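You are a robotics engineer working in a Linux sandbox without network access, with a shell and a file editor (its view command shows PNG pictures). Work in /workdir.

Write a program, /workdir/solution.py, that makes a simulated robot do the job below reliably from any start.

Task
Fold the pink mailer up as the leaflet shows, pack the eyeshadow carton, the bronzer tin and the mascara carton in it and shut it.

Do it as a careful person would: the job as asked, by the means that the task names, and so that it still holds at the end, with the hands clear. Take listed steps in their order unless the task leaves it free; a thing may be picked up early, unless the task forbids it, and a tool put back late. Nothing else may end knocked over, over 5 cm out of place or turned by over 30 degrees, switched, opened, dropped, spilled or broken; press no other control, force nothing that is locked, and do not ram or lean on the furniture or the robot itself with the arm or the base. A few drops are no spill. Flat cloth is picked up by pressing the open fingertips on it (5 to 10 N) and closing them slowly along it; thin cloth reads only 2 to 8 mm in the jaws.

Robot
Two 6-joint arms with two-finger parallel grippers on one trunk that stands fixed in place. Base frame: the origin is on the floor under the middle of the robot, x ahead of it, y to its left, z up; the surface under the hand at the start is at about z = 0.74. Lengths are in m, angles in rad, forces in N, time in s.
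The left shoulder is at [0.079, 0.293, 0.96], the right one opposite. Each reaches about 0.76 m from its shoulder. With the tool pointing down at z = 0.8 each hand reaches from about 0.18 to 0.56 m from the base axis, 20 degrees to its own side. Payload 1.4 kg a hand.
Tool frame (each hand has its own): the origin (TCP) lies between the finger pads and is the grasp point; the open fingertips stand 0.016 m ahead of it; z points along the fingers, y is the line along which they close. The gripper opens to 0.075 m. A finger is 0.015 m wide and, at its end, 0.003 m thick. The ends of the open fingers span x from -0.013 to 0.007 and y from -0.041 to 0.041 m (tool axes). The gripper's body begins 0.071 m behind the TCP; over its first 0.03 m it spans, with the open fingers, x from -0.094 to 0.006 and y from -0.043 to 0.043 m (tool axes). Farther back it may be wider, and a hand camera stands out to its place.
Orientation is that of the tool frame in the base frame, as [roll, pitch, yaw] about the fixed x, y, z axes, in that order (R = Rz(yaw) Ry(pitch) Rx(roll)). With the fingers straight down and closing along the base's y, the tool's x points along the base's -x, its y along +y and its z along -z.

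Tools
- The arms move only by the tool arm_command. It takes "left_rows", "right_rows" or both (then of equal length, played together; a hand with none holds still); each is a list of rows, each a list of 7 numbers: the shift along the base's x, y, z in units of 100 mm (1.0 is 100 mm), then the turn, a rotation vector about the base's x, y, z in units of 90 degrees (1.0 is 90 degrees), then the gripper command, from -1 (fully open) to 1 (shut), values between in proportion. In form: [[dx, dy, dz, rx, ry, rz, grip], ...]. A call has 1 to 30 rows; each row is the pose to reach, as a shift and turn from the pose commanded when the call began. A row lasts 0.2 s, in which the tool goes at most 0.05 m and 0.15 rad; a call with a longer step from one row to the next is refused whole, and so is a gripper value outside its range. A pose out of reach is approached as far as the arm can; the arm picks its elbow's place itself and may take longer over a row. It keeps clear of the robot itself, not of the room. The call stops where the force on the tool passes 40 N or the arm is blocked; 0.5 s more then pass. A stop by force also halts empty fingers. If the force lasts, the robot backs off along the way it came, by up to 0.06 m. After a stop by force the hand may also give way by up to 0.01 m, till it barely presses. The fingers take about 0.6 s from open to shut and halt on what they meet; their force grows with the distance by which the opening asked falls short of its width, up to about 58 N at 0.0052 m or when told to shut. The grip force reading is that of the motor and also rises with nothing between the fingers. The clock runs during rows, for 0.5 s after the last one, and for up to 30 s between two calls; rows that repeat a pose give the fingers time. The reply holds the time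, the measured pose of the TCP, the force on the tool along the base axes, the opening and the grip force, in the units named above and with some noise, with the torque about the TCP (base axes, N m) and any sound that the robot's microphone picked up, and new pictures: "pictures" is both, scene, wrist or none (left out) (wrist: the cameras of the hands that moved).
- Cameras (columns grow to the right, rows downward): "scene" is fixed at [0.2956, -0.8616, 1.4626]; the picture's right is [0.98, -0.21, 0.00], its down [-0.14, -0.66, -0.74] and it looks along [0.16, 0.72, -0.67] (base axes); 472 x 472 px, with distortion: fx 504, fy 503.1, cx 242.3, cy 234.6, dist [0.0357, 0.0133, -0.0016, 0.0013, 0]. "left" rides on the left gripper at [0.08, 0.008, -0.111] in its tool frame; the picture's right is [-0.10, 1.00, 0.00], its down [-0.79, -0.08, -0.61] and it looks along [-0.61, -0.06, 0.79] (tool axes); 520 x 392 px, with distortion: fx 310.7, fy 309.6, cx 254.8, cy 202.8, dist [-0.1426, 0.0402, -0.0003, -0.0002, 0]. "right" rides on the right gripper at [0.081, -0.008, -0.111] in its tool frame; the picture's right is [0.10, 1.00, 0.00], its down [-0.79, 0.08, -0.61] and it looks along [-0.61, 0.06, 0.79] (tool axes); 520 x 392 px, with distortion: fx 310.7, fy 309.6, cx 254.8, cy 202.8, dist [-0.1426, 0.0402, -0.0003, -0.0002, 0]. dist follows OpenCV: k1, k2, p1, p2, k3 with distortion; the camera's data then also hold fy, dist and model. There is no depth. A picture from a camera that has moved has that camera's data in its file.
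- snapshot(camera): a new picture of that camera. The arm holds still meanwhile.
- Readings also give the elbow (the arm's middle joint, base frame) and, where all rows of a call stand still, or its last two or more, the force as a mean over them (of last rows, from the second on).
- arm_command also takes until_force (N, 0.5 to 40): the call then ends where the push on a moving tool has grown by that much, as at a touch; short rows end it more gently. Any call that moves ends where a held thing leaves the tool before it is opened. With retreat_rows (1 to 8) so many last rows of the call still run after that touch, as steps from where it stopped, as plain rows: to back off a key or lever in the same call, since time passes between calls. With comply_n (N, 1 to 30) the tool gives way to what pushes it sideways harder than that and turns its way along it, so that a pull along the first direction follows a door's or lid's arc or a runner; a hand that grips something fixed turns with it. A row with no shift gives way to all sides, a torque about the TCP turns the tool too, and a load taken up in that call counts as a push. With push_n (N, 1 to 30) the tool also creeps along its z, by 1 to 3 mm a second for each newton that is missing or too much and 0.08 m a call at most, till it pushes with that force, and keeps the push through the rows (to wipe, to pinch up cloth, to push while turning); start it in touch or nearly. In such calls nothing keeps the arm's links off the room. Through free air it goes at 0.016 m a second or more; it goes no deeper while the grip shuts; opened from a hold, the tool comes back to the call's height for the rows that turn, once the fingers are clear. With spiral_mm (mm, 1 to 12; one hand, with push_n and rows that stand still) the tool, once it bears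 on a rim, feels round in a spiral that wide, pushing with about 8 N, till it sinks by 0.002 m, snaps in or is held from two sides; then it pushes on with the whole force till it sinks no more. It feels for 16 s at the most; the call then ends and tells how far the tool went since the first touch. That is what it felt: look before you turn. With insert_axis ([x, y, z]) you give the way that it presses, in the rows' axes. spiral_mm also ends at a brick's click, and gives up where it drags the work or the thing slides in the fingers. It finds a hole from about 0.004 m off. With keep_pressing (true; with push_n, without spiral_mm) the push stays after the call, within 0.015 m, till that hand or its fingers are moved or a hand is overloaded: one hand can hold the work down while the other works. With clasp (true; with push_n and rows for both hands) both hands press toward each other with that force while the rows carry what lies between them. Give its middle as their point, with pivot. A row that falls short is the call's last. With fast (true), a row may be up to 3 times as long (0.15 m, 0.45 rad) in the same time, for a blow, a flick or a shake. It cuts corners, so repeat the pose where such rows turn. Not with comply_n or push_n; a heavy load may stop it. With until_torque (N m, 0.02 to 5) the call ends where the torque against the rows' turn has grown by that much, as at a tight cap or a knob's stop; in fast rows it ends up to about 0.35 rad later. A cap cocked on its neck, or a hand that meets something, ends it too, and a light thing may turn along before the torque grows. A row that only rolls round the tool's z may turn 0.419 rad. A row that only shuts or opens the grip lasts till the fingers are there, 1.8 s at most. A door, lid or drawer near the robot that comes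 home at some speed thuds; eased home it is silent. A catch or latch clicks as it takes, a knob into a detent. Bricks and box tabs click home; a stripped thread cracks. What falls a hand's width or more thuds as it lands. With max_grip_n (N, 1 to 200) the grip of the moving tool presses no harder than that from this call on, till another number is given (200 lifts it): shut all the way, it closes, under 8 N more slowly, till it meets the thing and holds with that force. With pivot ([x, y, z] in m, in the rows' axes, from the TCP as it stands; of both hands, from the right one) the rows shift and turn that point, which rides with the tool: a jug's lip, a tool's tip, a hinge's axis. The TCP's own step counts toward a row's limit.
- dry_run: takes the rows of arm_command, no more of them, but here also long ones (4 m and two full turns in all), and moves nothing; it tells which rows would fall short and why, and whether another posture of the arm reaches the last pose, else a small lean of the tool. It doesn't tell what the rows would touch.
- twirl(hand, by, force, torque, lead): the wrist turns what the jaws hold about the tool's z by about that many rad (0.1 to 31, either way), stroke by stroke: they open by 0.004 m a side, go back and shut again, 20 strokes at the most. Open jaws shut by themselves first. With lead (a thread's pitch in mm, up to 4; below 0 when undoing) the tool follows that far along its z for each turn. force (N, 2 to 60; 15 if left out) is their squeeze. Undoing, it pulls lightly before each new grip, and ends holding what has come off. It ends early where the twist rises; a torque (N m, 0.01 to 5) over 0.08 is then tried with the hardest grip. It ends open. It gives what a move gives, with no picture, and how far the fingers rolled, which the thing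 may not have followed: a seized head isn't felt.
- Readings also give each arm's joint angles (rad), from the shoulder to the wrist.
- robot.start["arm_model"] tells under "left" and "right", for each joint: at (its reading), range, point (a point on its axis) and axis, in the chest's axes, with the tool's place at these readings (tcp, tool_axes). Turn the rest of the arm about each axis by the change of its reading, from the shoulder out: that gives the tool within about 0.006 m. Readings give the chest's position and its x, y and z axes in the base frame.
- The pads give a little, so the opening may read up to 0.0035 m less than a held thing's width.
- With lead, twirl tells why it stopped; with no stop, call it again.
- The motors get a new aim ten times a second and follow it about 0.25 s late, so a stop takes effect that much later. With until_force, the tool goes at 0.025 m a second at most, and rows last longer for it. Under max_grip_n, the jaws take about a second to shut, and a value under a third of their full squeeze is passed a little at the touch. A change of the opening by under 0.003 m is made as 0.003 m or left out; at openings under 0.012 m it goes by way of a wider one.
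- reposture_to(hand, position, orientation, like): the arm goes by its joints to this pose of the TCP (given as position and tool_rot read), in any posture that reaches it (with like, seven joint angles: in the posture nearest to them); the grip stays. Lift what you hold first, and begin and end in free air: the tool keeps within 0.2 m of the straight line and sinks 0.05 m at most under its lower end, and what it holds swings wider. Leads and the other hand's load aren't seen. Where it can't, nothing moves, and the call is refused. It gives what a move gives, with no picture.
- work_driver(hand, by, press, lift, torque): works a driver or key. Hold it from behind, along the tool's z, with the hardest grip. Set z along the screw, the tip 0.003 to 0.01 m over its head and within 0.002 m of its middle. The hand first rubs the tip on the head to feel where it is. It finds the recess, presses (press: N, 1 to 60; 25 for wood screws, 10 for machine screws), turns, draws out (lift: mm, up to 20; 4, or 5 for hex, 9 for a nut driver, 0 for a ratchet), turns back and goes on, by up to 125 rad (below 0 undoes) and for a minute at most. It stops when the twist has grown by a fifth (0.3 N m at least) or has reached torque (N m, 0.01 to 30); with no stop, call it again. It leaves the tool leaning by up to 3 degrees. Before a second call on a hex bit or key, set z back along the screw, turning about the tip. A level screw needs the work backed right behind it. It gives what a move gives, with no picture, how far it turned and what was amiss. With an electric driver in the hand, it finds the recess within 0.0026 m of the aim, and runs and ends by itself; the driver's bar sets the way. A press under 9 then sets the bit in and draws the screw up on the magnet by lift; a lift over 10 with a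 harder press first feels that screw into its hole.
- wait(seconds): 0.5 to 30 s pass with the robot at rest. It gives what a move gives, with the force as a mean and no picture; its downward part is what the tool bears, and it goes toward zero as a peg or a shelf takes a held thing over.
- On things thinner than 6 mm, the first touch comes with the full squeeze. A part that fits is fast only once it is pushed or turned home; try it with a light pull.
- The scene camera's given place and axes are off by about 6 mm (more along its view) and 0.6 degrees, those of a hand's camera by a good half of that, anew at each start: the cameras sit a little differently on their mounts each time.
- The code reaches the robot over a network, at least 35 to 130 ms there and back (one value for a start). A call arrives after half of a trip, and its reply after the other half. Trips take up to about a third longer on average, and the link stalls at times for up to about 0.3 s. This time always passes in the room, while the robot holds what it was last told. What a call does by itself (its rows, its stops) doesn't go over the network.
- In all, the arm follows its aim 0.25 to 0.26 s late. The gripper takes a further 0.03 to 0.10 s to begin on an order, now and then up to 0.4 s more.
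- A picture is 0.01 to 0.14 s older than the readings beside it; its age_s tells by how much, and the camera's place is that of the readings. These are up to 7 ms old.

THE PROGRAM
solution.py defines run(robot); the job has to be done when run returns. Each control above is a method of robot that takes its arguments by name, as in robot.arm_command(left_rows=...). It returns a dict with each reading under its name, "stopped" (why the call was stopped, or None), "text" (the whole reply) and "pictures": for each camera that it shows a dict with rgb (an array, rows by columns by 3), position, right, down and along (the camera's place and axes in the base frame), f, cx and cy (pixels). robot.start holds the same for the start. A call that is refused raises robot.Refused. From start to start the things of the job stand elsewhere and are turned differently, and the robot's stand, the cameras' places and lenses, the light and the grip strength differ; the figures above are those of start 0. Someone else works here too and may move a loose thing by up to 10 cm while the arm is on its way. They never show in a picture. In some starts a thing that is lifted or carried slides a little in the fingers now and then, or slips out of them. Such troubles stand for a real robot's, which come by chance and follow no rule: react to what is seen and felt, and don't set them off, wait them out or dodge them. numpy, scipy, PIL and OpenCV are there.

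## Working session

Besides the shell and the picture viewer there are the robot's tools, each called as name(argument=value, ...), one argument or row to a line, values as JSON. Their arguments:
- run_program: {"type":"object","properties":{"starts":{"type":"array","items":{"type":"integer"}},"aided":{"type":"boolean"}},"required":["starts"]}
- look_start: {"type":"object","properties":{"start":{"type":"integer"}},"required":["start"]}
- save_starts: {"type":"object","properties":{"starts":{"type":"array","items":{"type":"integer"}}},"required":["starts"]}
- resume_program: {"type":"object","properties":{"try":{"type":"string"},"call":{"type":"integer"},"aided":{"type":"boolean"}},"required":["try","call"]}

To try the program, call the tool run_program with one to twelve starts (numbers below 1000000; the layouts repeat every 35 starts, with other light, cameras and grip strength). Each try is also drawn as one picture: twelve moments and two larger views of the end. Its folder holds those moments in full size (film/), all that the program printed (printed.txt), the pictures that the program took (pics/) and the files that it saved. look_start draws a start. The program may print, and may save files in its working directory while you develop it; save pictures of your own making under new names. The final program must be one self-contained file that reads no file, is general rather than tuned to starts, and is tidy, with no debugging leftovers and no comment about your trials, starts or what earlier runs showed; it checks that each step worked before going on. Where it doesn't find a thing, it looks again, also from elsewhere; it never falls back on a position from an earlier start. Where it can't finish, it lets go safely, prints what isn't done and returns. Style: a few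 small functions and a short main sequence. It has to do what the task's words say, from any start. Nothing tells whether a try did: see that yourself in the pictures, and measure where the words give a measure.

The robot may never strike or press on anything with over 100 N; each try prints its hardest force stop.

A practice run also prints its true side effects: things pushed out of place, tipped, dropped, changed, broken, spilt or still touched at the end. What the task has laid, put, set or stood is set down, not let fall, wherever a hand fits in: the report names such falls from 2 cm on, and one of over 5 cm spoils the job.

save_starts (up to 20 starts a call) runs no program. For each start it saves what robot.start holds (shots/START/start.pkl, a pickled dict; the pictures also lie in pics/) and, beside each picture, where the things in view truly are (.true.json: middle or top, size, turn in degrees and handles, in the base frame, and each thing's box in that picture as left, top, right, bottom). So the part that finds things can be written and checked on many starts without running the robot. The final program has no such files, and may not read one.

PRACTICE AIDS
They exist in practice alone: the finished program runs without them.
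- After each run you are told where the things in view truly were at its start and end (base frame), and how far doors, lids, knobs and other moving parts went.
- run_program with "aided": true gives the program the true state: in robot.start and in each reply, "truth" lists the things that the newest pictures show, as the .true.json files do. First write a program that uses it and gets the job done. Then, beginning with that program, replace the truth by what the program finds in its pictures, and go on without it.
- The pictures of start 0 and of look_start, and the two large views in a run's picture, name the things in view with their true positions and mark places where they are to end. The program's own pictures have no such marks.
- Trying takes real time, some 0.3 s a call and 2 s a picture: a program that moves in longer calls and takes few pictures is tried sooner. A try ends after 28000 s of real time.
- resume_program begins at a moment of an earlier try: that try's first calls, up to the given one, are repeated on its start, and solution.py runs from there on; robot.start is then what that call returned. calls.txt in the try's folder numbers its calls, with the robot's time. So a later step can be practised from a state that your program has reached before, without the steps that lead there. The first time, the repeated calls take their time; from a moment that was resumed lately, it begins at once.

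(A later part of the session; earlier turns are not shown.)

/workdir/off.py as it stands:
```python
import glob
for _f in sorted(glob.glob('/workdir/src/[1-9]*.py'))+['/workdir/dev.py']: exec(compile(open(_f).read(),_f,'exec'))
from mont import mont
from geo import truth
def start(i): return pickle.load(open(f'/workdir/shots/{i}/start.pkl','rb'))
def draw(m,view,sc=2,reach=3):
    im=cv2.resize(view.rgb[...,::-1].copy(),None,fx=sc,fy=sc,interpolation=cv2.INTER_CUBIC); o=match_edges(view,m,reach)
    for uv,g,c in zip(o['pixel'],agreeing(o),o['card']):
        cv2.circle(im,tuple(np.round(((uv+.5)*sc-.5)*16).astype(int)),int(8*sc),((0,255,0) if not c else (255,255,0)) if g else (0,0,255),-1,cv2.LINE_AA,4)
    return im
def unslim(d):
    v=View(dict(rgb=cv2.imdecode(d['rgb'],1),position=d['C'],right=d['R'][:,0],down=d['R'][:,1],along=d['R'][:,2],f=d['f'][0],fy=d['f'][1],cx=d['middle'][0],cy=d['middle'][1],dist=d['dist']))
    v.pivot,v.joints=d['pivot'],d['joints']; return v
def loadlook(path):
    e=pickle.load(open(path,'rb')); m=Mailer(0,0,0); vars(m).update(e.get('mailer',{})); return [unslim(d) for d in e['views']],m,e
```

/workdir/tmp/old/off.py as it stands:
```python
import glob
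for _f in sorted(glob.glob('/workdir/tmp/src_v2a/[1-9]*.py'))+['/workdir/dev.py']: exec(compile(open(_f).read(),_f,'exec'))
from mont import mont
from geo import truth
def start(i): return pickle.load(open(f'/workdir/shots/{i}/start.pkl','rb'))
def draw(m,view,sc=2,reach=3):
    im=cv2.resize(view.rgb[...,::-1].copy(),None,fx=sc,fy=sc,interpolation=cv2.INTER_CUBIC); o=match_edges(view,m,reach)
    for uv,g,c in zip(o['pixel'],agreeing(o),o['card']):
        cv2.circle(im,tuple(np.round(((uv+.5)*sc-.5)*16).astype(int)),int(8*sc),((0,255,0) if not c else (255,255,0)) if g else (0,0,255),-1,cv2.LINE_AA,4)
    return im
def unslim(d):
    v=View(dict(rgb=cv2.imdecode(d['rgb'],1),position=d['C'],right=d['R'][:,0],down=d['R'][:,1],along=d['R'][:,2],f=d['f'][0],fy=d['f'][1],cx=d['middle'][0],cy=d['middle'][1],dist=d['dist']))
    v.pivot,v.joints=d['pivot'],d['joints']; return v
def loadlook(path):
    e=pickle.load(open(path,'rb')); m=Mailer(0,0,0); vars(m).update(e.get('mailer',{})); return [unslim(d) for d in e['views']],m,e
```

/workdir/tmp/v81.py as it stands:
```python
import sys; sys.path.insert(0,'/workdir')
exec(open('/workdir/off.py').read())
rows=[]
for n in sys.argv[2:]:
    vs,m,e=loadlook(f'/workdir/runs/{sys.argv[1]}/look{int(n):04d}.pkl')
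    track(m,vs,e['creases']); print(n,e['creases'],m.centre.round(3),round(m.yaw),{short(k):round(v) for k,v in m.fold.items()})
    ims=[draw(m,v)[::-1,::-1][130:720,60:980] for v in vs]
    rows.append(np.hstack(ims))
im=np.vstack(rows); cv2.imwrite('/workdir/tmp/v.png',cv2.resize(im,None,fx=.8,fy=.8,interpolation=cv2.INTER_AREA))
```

```bash
cd /workdir/tmp && python3 v81.py 086_start79 512 && cp v.png v1.png && python3 v81.py 086_start82 516 && python3 -c "
import cv2,numpy as np
cv2.imwrite('v.png',np.vstack([cv2.imread('v1.png'),cv2.imread('v.png')]))"
```

```text
512 ['left wing', 'right wing'] [ 0.386 -0.001  0.74 ] -92 {'floor': 0, 'front': 90, 'back': 91, 'lid': -2, 'flap': 57, 'ROW': 90, 'RWT': 90, 'RIW': 90, 'RFE': 90, 'RBE': 90, 'RW': 95, 'LOW': 90, 'LWT': 90, 'LIW': 90, 'LFE': 90, 'LBE': 90, 'LW': 88}
516 ['left wing', 'right wing'] [ 0.388 -0.002  0.74 ] -89 {'floor': 0, 'front': 90, 'back': 90, 'lid': -1, 'flap': 56, 'ROW': 90, 'RWT': 90, 'RIW': 90, 'RFE': 90, 'RBE': 90, 'RW': 91, 'LOW': 90, 'LWT': 90, 'LIW': 90, 'LFE': 90, 'LBE': 90, 'LW': 100}
```

View /workdir/tmp/v.png

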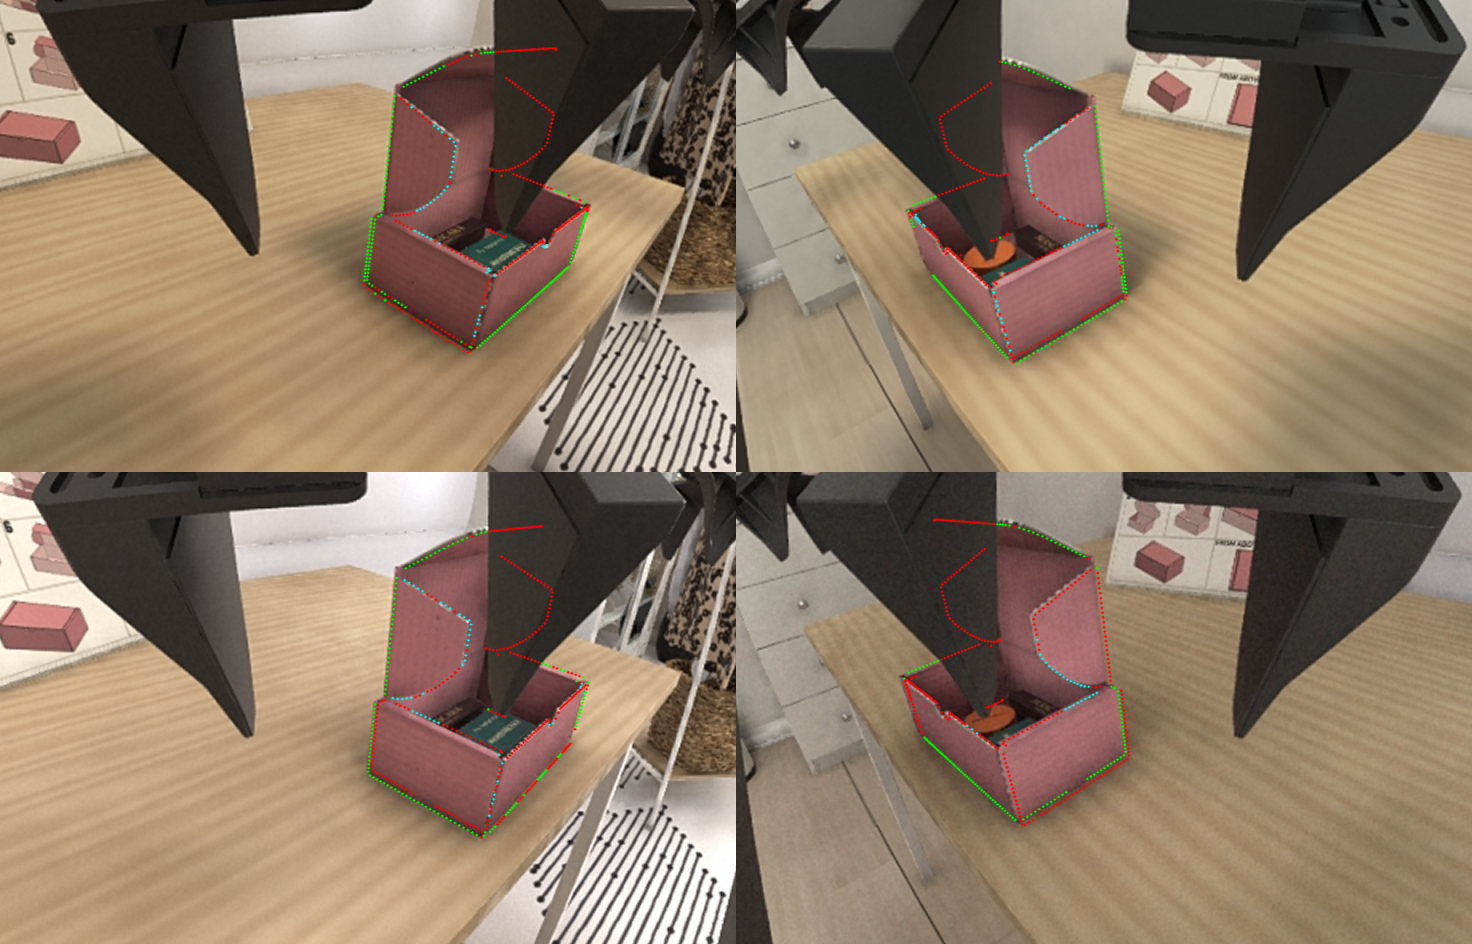

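```bash
cd /workdir; ls; cat src/70_lid.py; cat src/90_main.py; cat exp2.py; cat off.py
```

```text
cal1.py
cal2.py
cal3.py
dbg.py
dev.py
dry.py
dry2.py
ev.py
exp.py
exp2.py
exp3.py
final.py
geo.py
geom.py
inside.py
kin.py
lib.py
lib0.py
mk.sh
mont.py
off.py
pics
rect.py
runs
shots
solution.py
src
src_backup_061
st.py
start0
sv.py
sysid.py
t1.py
tips.py
tmp
top.py
vis.py


# ------------------------------------------------------------------------------ the lid

def hold_box(rig, arm, mailer):
    """The other hand pinches the front wall and presses the box down by it."""
    holder = rig.other(arm)
    loose = place(mailer, (39 * holder.side, -56.5, 36), leaned(sided(holder, 0, 0, 0), 38), 0.03)
    travel(rig, holder, mailer, raised(loose, 0.07), max_grip_n=30)
    rig.move({holder: [loose]})
    rig.move({holder: [loose._replace(opening=SHUT)]}, rest=5)
    hold = loose._replace(opening=SHUT, push=-12 * UP)
    rig.move({holder: [hold]})
    return hold


def leave_box(rig, holder, hold):
    loose = Goal(hold.p, hold.R, 0.03)
    rig.move({holder: [loose._replace(opening=SHUT), loose]}, rest=2)
    rig.move({holder: [loose._replace(p=loose.p - 0.03 * loose.R[:, 2] + 0.03 * UP)]})


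WINGS = ('left wing', 'right wing')
WING_AIMS = ((0, 180, 59, 273), (45, 185, 59, 278), (95, 165, 58, 255), (150, 139, 70, 236))


def fold_wing(rig, arm, mailer):
    name = arm.name + ' wing'

    def goal(angle, force=0, gap=0):
        give = {name: angle, 'lid': mailer.fold['lid'] + 2 * force * cos(angle)}
        return behind(mailer, give, name, (131 * arm.side, 174), sided(arm, *between(angle, WING_AIMS)), force, gap)

    hold = hold_box(rig, arm, mailer)
    first = goal(min(mailer.fold[name], 60), 0, 16)
    travel(rig, arm, mailer, aside(mailer, first, (45 * arm.side, 0, 20)), max_grip_n=30)
    push_along(rig, arm, [first] + [goal(angle, 2.4) for angle in np.linspace(mailer.fold[name], 152, 9)], hold)
    tr(rig, name + ' ' + where(arm, mailer))
    rig.wait(8)
    path = [goal(angle) for angle in (125, 105, 85, 70)]
    push_along(rig, arm, path + [aside(mailer, path[-1], (60 * arm.side, 0, 20))], hold)
    mailer.fold[name] = 90
    leave_box(rig, rig.other(arm), hold)


def fold_flap(rig, arm, mailer):
    """Takes the tuck flap by its corner and bends it forward, while the lid leans back a little."""
    def goal(lid, flap, opening=SHUT, back=0):
        R, t = (each[NAMES.index('flap')] for each in mailer.folded({'lid': lid, 'flap': flap}).frames())
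        axes = facing(R @ (-arm.side * sin(48), -cos(48), 0), R @ (arm.side * cos(48), -sin(48), 0))
        return Goal(t + R @ (25 * arm.side, 273, 0) / 1000 - back * axes[:, 2], axes, opening)

    hold = hold_box(rig, arm, mailer)
    lid, flap = mailer.fold['lid'], mailer.fold['flap']
    travel(rig, arm, mailer, goal(lid, flap, 0.05, 0.07), max_grip_n=25)
    rig.move({arm: [goal(lid, flap, 0.05)]})
    rig.move({arm: [goal(lid, flap)]}, rest=5)
    rig.move({arm: [goal(min(78 - angle, -angle / 8), angle) for angle in np.linspace(flap, 104, 5)[1:]]})
    tr(rig, f'flap bent {arm.width * 1000:.1f} ' + where(arm, mailer))
    rig.wait(8)
    rig.move({arm: [goal(-12, 80), goal(-4, 60)]})
    rig.move({arm: [goal(-4, 60, 0.03)]}, rest=2)
    rig.move({arm: [goal(-4, 60, 0.03, 0.06)]})
    mailer.fold.update(lid=-4, flap=57)
    leave_box(rig, rig.other(arm), hold)


def fold_lid_edges(rig, mailer):
    for arm in rig.arms:
        name = arm.name + ' wing'
        persist(rig, mailer, lambda: fold_wing(rig, arm, mailer), lambda: mailer.fold[name] > 83, [name], HOME)
    persist(rig, mailer, lambda: fold_flap(rig, rig.right, mailer), lambda: mailer.fold['flap'] > 45, ['lid', 'flap'], HOME)


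# as the lid comes down: its angle, the flap's, the fingers' tilt toward the back, and the rear fingertip's gap to the lid
TUCK = ((0, 56, 8, 16), (8, 80, 5, 12), (16, 102, 2, 5), (27, 116, 2, 0), (40, 120, 10, 0), (52, 120, 22, 0), (65, 118, 33, 0))
# and from there on: the lid's angle, the fingers' tilt, their opening and the force
DOWN = ((69, 20, 0.05, 4), (72, 0, 0.06, 5), (80, -3, 0.065, 7), (90, -3, 0.065, 12))


def tilted(arm, mailer, tilt):
    """The line from the front fingertip to the rear one, and the hand's axes."""
    across = mailer.R @ (0, cos(tilt), sin(tilt))
    return across, leaned(facing(np.cross(across, mailer.R[:, 0]), arm.side * mailer.R[:, 0]), 25)


def over_corner(arm, mailer, lid, flap, tilt, gap):
    """The goal of two fingertips that straddle the corner between lid and flap."""
    bent, (across, axes) = mailer.folded({'lid': lid, 'flap': flap}), tilted(arm, mailer, tilt)
    front, normal = bent.on('flap', (-35 * arm.side, 277, -2)), bent.frames()[0][NAMES.index('lid'), :, 2]
    opening = (bent.on('lid', (0, 237, -2 - gap)) - front) @ normal / (across @ normal)
    return Goal(front + across * opening / 2, axes, opening, -3 * UP)


def on_lid(arm, mailer, lid, tilt, opening, force):
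    across, axes = tilted(arm, mailer, tilt)
    rear = mailer.folded({'lid': lid}).on('lid', (-35 * arm.side, 205, -2))
    return Goal(rear - across * opening / 2, axes, opening, -force * UP)


def gets_down(rig, arm, path):
    """Takes the hand along the path, and tells whether it has come as low as the path ends."""
    rig.move({arm: path}, step=0.008, rest=1)
    tr(rig, f'lid down {((arm.pose()[0] - path[-1].p) * 1000).round()}')
    return arm.pose()[0][2] < path[-1].p[2] + 0.012


def shut_lid(rig, arm, mailer):
    """Pinches the flap in and brings the lid down with it, while the other hand backs the box."""
    other, lid = rig.other(arm), mailer.fold['lid']
    stop = place(mailer, (62 * other.side, 62, 22), sided(other, 199, 59, 288))
    away = [aside(mailer, stop, (0, 9, 0)), aside(mailer, stop, (45 * other.side, 22, 12))]
    travel(rig, other, mailer, away[1])
    rig.move({other: [away[0], stop]})
    tuck = [over_corner(arm, mailer, max(angle, lid + 2 * k), *rest) for k, (angle, *rest) in enumerate(TUCK) if lid < 55]
    path = tuck[6:] + [on_lid(arm, mailer, *knot) for knot in DOWN]
    travel(rig, arm, mailer, aside(mailer, (tuck or path)[0], (0, 0, 25)), max_grip_n=30)
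    if tuck and not gets_down(rig, arm, tuck[:6]) and lid < 25:
        mailer.fold.update(dict.fromkeys(WINGS, 70), flap=70)
        raise Trouble('a wing of the lid catches on its side wall')
    if not gets_down(rig, arm, path):
        raise Trouble('the lid does not go down')
    rig.wait(10)
    rig.move({arm: [aside(mailer, path[-1], (0, 0, height)) for height in (2, 70)]})
    mailer.fold.update(lid=90, flap=90)
    mailer.locked.add('lid')
    rig.move({other: away})


def shut(rig, mailer):
    """Shuts the lid, after bending a wing in again that stands out too far to pass its side wall."""
    def step():
        for arm in rig.arms:
            if mailer.fold[arm.name + ' wing'] < 82:
                return fold_wing(rig, arm, mailer)
        shut_lid(rig, rig.right, mailer)

    def is_shut():
        return 'lid' in mailer.locked and mailer.fold['back'] + mailer.fold['lid'] > 174 and mailer.fold['flap'] > 78

    look(rig, mailer, WINGS)
    mailer.loose -= set(WINGS)
    persist(rig, mailer, step, is_shut, ['lid', 'flap'], HOME)


# ------------------------------------------------------------------------------ the job

def steps(rig, mailer, items, foot):
    return [('making room for the blank', lambda: clear_table(rig, mailer, items, foot)),
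            ('the front wall', lambda: raise_front(rig, mailer, foot)),
            ('the back wall', lambda: raise_back(rig, mailer, foot)),
            ('the ears', lambda: turn_ears_in(rig, mailer)),
            ('the outer side walls', lambda: raise_sides(rig, mailer)),
            ('the inner side walls', lambda: lock_sides(rig, mailer)),
            *((f'packing the {item.name}', lambda item=item: pack(rig, mailer, item, items)) for item in items),
            ("the lid's wings and flap", lambda: fold_lid_edges(rig, mailer)),
            ('shutting the lid', lambda: shut(rig, mailer))]


def run(robot):
    rig, todo = Rig(robot), [('the whole job', None)]
    try:
        mailer, foot = calibrate(rig)
        todo = steps(rig, mailer, cosmetics(), foot)
        while todo:
            todo[0][1]()
            todo.pop(0)
        print('The mailer is folded, packed and shut.')
    except Trouble as trouble:
        withdraw(rig)
        print(f'Stopped, as {trouble}. Not done: ' + ', '.join(name for name, _ in todo) + '.')
def run(robot): go(robot)
import glob
for _f in sorted(glob.glob('/workdir/src/[1-9]*.py'))+['/workdir/dev.py']: exec(compile(open(_f).read(),_f,'exec'))
from mont import mont
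from geo import truth
def start(i): return pickle.load(open(f'/workdir/shots/{i}/start.pkl','rb'))
def draw(m,view,sc=2,reach=3):
    im=cv2.resize(view.rgb[...,::-1].copy(),None,fx=sc,fy=sc,interpolation=cv2.INTER_CUBIC); o=match_edges(view,m,reach)
    for uv,g,c in zip(o['pixel'],agreeing(o),o['card']):
        cv2.circle(im,tuple(np.round(((uv+.5)*sc-.5)*16).astype(int)),int(8*sc),((0,255,0) if not c else (255,255,0)) if g else (0,0,255),-1,cv2.LINE_AA,4)
    return im
def unslim(d):
    v=View(dict(rgb=cv2.imdecode(d['rgb'],1),position=d['C'],right=d['R'][:,0],down=d['R'][:,1],along=d['R'][:,2],f=d['f'][0],fy=d['f'][1],cx=d['middle'][0],cy=d['middle'][1],dist=d['dist']))
    v.pivot,v.joints=d['pivot'],d['joints']; return v
def loadlook(path):
    e=pickle.load(open(path,'rb')); m=Mailer(0,0,0); vars(m).update(e.get('mailer',{})); return [unslim(d) for d in e['views']],m,e
```

```bash
cd /workdir; cat src/10_arm.py; ls src; wc -l src/*
```

```text
"""Folds the pink mailer, packs the three cosmetics in it and shuts it."""
import contextlib
import copy
import re
from collections import namedtuple

import cv2
import numpy as np
from scipy.optimize import least_squares
from scipy.spatial import cKDTree
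from scipy.spatial.transform import Rotation

TABLE = 0.74
UP = np.array([0.0, 0.0, 1.0])
OPEN, SHUT = 0.075, 0.0
TIP = np.array([0.001, 0.0, 0.016])  # the middle of the fingers' ends, in the tool frame


class Trouble(Exception):
    """A step has not worked."""


class Stopped(Trouble):
    """A move has ended before its goal."""


def turn(vector):
    return cv2.Rodrigues(np.asarray(vector, float))[0]


def turn_of(R):
    return Rotation.from_matrix(R).as_rotvec()


def yawed(degrees):
    return turn(UP * np.radians(degrees))


def unit(vector):
    return np.asarray(vector, float) / np.linalg.norm(vector)


def sin(degrees):
    return np.sin(np.radians(degrees))


def cos(degrees):
    return np.cos(np.radians(degrees))


def between(x, table):
    """The row of a table at x, which is looked up in its first column."""
    table = np.array(table, float)
    return np.array([np.interp(x, table[:, 0], column) for column in table.T[1:]])


def wrapped(degrees, period=360):
    return (degrees + period / 2) % period - period / 2


def facing(fingers, camera):
    """The tool's axes, from where its fingers point and to which side its camera stands."""
    z = unit(fingers)
    y = unit(np.cross(z, camera))
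    return np.array([np.cross(y, z), y, z]).T


def aimed(azimuth, tilt, camera):
    """Axes with the fingers tilted from straight down toward one azimuth, and the camera toward another."""
    return turn(np.radians(tilt) * np.array([sin(azimuth), -cos(azimuth), 0])) @ facing(-UP, (cos(camera), sin(camera), 0))


def leaned(axes, degrees):
    """The axes, turned about the line of closing so that the fingers' flare stays behind the tips."""
    return axes @ turn([0, -np.radians(degrees), 0])


# ------------------------------------------------------------------------------ the arms

class Arm:
    """One arm. Its poses are the true ones of the fingertips; `error` tells how the readings differ from them."""

    FRICTION = np.array([0.0045, 0.013, 0.009, 0.0065, 0.0075, 0.0055])  # how far each joint trails its aim
    STIFFNESS = np.array([80, 80, 80, 10, 10, 10])  # N m for each rad
    BACKLASH = np.radians([0.18, 0.05, 0, 0, 0.05, 0])
    DROOP = np.radians([0, 0.05, 0.05, 0.5, 0.6, 0])  # for each N m
    PLAY = np.radians([0, 0, 0, 0.14, 0.1, 0])
    # joint offsets, shift and turn of the shoulder, shift and turn of the camera on its mount
    ERROR_SIZE = np.repeat([0.02, 0.05, 0.008, 0.012, 0.004, 0.008], 3)

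    def __init__(self, name, start):
        model, joints = start['arm_model'][name], [0, 1, 3, 4, 5, 6]
        chest = np.array(start['chest position'])
        self.name, self.side = name, 1 if name == 'right' else -1
        self.zero, self.range = np.array(model['at'])[joints], np.array(model['range'])[joints]
        self.points = np.array(model['point'])[joints] + chest
        self.axes = np.array([unit(model['axis'][k]) for k in joints])
        self.tcp = np.array(model['tcp']) + chest
        self.tool = turn(turn_of(np.array(model['tool_axes']).T))
        self.error = np.zeros(18)
        self.q = self.zero
        self.opening, self.load = start[name + '_width'], 0  # load: how far what it holds stands out
        self.read(start)
        self.forget_aim()
        view = View(start['pictures'][name])
        p, R = self.chain(self.q)[:2]
        self.mount = (R.T @ (view.C - p), R.T @ view.R)

    def read(self, reply):
        self.reading = (np.array(reply[self.name + '_position']),
                        Rotation.from_euler('xyz', reply[self.name + '_tool_rot']).as_matrix())
        seed = np.delete(reply[self.name + '_joint angles'], 2)
        self.q = self.solve(*self.reading, seed, exact=True)[0]
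        self.width = reply[self.name + '_width']

    def forget_aim(self):
        self.aim = self.sent = self.q
        self.lead, self.push, self.commanded = np.zeros(6), np.zeros(3), self.reading

    def chain(self, q):
        """The TCP's pose as the robot reckons it, with a point on each joint's axis, and the axes."""
        R, t, points, axes = np.eye(3), np.zeros(3), [], []
        for point, axis, angle in zip(self.points, self.axes, q - self.zero):
            points.append(R @ point + t)
            axes.append(R @ axis)
            joint = turn(axis * angle)
            t, R = t + R @ (point - joint @ point), R @ joint
        return R @ self.tcp + t, R @ self.tool, np.array(points), np.array(axes)

    def sag(self, q, load=0):
        """What the joints turn, unread, under the arm's weight and its load and in their backlash."""
        p, R, P, axes = self.chain(q)
        centres = np.array([(P[1] + P[2]) / 2, (P[2] + P[3]) / 2, P[3], P[4], p + R @ [-0.04, 0, -0.11]])
        borne = (np.arange(6)[:, None] <= [1, 2, 2, 3, 5]) * np.array([1.2, 0.9, 0.4, 0.4, 0.8])
        lever = borne @ centres - borne.sum(1)[:, None] * P
        torque = 9.81 * (axes[:, 1] * lever[:, 0] - axes[:, 0] * lever[:, 1]) - load
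        return self.DROOP * torque + self.PLAY * np.tanh(20 * torque) - self.BACKLASH * self.lead / self.FRICTION

    def true_chain(self, q, error):
        p, R, points, axes = self.chain(q + error[:6])
        tilt, shoulder = turn(error[9:12]), self.points[0]
        return shoulder + tilt @ (p + R @ TIP - shoulder) + error[6:9], tilt @ R, points, axes

    def pose(self, q=None):
        """The fingertips' pose now, or at these joint angles."""
        return self.true_chain(self.joints() if q is None else q + self.sag(q), self.error)[:2]

    def joints(self):
        """The joints' angles now, with what they give way unread."""
        behind = self.sent - self.q
        return self.q + self.sag(self.q, self.STIFFNESS * (behind - np.clip(behind, -self.FRICTION, self.FRICTION)))

    def lens(self, error):
        """The camera's place and axes, from the fingertips."""
        return self.mount[0] - TIP + error[12:15], turn(error[15:18]) @ self.mount[1]

    def camera(self, q, error):
        p, R = self.true_chain(q, error)[:2]
        place, axes = self.lens(error)
        return p + R @ place, R @ axes

    def solve(self, p, R, q, exact=False):
        """Joint angles near q for a pose of the fingertips (exact: for a reading of the TCP), and the miss."""
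        for _ in range(40):
            at, now, points, axes = self.chain(q) if exact else self.true_chain(q + self.sag(q), self.error)
            miss = np.r_[p - at, 0.2 * turn_of(R @ now.T)]
            if np.abs(miss).max() < 5e-5:
                break
            J = np.vstack([np.cross(axes, at - points).T, 0.2 * axes.T])
            step = J.T @ np.linalg.solve(J @ J.T + 1e-5 * np.eye(6), miss)
            margin = -0.1 if exact else 0.03
            q = np.clip(q + step * min(1, 0.4 / np.abs(step).max()), self.range[:, 0] + margin, self.range[:, 1] - margin)
        return q, np.linalg.norm(miss)

    def joints_for(self, goal):
        """Joint angles for the goal in the posture nearest to the present one that reaches it, and the miss."""
        seeds = [self.aim] + [np.r_[0.5 * self.side, 0.6, 1.4, 0.8, 1.57, roll] for roll in (0, -1.5, 1.5)]
        return min((self.solve(goal.p, goal.R, seed) for seed in seeds), key=lambda found: found[1] + 1e-4 * np.abs(found[0] - self.aim).sum())

    def aim_at(self, q, push, at=(0, 0, 0)):
        """The joint angles to send so that the soft joints, for all their friction, come to q and push so hard."""
        p, R, points, axes = self.chain(q)
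        load = np.cross(axes, p + R @ (TIP + at) - points) @ push
        self.lead = np.clip(self.lead + 8 * (q - self.aim), -self.FRICTION, self.FRICTION)
        self.aim, self.push = q, push
        return np.clip(q + self.lead + load * (1 / self.STIFFNESS + self.DROOP), *(self.range + (0.005, -0.005)).T)

    def way_to(self, goal, count):
        """So many sets of joint angles to send for a straight way to the goal."""
        (p, R), push = self.pose(self.aim), self.push
        twist, way = turn_of(goal.R @ R.T), []
        for f in np.arange(1, count + 1) / count:
            target = p + f * (goal.p - p), turn(f * twist) @ R
            q, miss = self.solve(*target, self.aim)
            if miss > 0.012:
                raise Trouble(f"a pose is out of the {self.name} arm's reach")
            way.append(self.aim_at(q, push + f * (goal.push - push), goal.at))
        return way

    def rows_for(self, goal, step):
        p, R = self.pose(self.aim)
        far = max(np.linalg.norm(goal.p - p) / step, np.linalg.norm(turn_of(goal.R @ R.T)) / (5 * step))
        return int(far + np.linalg.norm(goal.push - self.push) / 3) + 1

    def splits_for(self, q):
        """Into how many rows the way from what was last sent to q has to be cut."""
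        poses = [self.chain(each)[:2] for each in np.linspace(self.sent, q, 4)]
        steps = [max(np.linalg.norm(b[0] - a[0]) / 0.04, np.linalg.norm(turn_of(b[1] @ a[1].T)) / 0.13) for a, b in zip(poses, poses[1:])]
        return int(max(3 * max(steps), np.abs(q - self.sent)[:3].max() / 0.12)) + 1


# the fingertips' place and axes, the opening, the force with which the hand is to push, and where, from between the tips
Goal = namedtuple('Goal', 'p R opening push at', defaults=(SHUT, np.zeros(3), np.zeros(3)))


def raised(goal, height):
    return goal._replace(p=goal.p + height * UP)


class Rig:
    """Both arms, moved along lists of goals."""

    def __init__(self, robot):
        self.robot = robot
        self.left, self.right = Arm('left', robot.start), Arm('right', robot.start)
        self.arms = (self.left, self.right)
        self.reply, self.clicks = robot.start, 0
        self.cloth = cKDTree([(9.0, 9.0)])  # the spots of the table on which cloth has been seen

    def other(self, arm):
        return self.left if arm is self.right else self.right

    def move(self, paths, step=0.02, **options):
        """Plays the arms' paths together, straight from goal to goal."""
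        knots, heading = [], []
        for k in range(max(map(len, paths.values()))):
            goals = {arm: Goal(*path[min(k, len(path) - 1)]) for arm, path in paths.items()}
            count = max(arm.rows_for(goal, step) for arm, goal in goals.items())
            for each in zip(*(arm.way_to(goal, count) for arm, goal in goals.items())):
                knots.append({arm: (q, goal.opening) for (arm, goal), q in zip(goals.items(), each)})
                heading.append(k)
        got_to = self.follow(knots, **options)
        if got_to is not None:
            self.move({arm: path[min(heading[got_to], len(path) - 1):] for arm, path in paths.items()}, step, **options)

    def follow(self, knots, rest=0, pictures='none', **options):
        """Sends the arms through these joint angles and openings. Returns the knot at which card slid out of the fingers."""
        rows, heading = {arm: [] for arm in knots[0]}, []
        for k, knot in enumerate(knots):
            splits = max(arm.splits_for(q) for arm, (q, _) in knot.items())
            heading += [k] * splits
            for arm, (q, opening) in knot.items():
                rows[arm] += [(*arm.chain(each)[:2], opening) for each in np.linspace(arm.sent, q, splits + 1)[1:]]
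                arm.sent, arm.opening = q, opening
        heading += heading[-1:] * rest
        for first in range(0, len(heading), 30):
            fault = self.play({arm: (each + each[-1:] * rest)[first:first + 30] for arm, each in rows.items()},
                              pictures=pictures if first + 30 >= len(heading) else 'none', **options)
            if fault and 'left the tool' in fault:
                return heading[min(first + int(re.search(r'row (\d+)', fault)[1]), len(heading)) - 1]
            if fault:
                raise Stopped(fault)

    def play(self, rows, **options):
        """One call. Returns why it was stopped or refused, if it was."""
        for arm, each in rows.items():
            p0, R0 = arm.commanded
            options[arm.name + '_rows'] = [np.r_[(p - p0) * 10, turn_of(R @ R0.T) * 2 / np.pi, 1 - 2 * w / OPEN].tolist()
                                           for p, R, w in each]
            arm.commanded = each[-1][:2]
        try:
            self.take(self.robot.arm_command(**options))
            fault = self.reply['stopped'] or next((s for s in self.reply['text'].split('\n') if 'reach' in s), None)
        except self.robot.Refused as refusal:
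            fault = str(refusal)
        for arm in self.arms if fault else ():
            pressing = np.linalg.norm(arm.push) > 5
            if arm in rows or not pressing or 'passed its limit' in fault:
                if 'now the measured one' not in fault or not (arm in rows or pressing):
                    self.stand(arm)
                arm.forget_aim()
        return fault

    def stand(self, arm):
        """Makes the pose that the arm has its commanded one."""
        with contextlib.suppress(self.robot.Refused):
            self.take(self.robot.reposture_to(hand=arm.name, position=self.reply[arm.name + '_position'],
                                              orientation=self.reply[arm.name + '_tool_rot'], like=self.reply[arm.name + '_joint angles']))

    def take(self, reply):
        self.reply = reply
        self.clicks += str(reply.get('heard')).count('click')
        for arm in self.arms:
            arm.read(reply)

    def wait(self, seconds):
        self.take(self.robot.wait(seconds=seconds))

    def view(self, arm):
        """What the arm's camera sees, from where it truly is."""
        view = View(self.robot.snapshot(camera=arm.name)['pictures'][arm.name])
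        view.joints = arm.joints()
        view.C, view.R = arm.camera(view.joints, arm.error)
        view.pivot = view.C - 0.08 * view.R[:, 2]
        return view
10_arm.py
20_model.py
30_vision.py
32_track.py
35_travel.py
40_calib.py
50_fold.py
55_sides.py
60_items.py
70_lid.py
90_main.py
  305 src/10_arm.py
  141 src/20_model.py
  217 src/30_vision.py
   82 src/32_track.py
  144 src/35_travel.py
   85 src/40_calib.py
  268 src/50_fold.py
  161 src/55_sides.py
  314 src/60_items.py
  143 src/70_lid.py
   28 src/90_main.py
 1888 total
```

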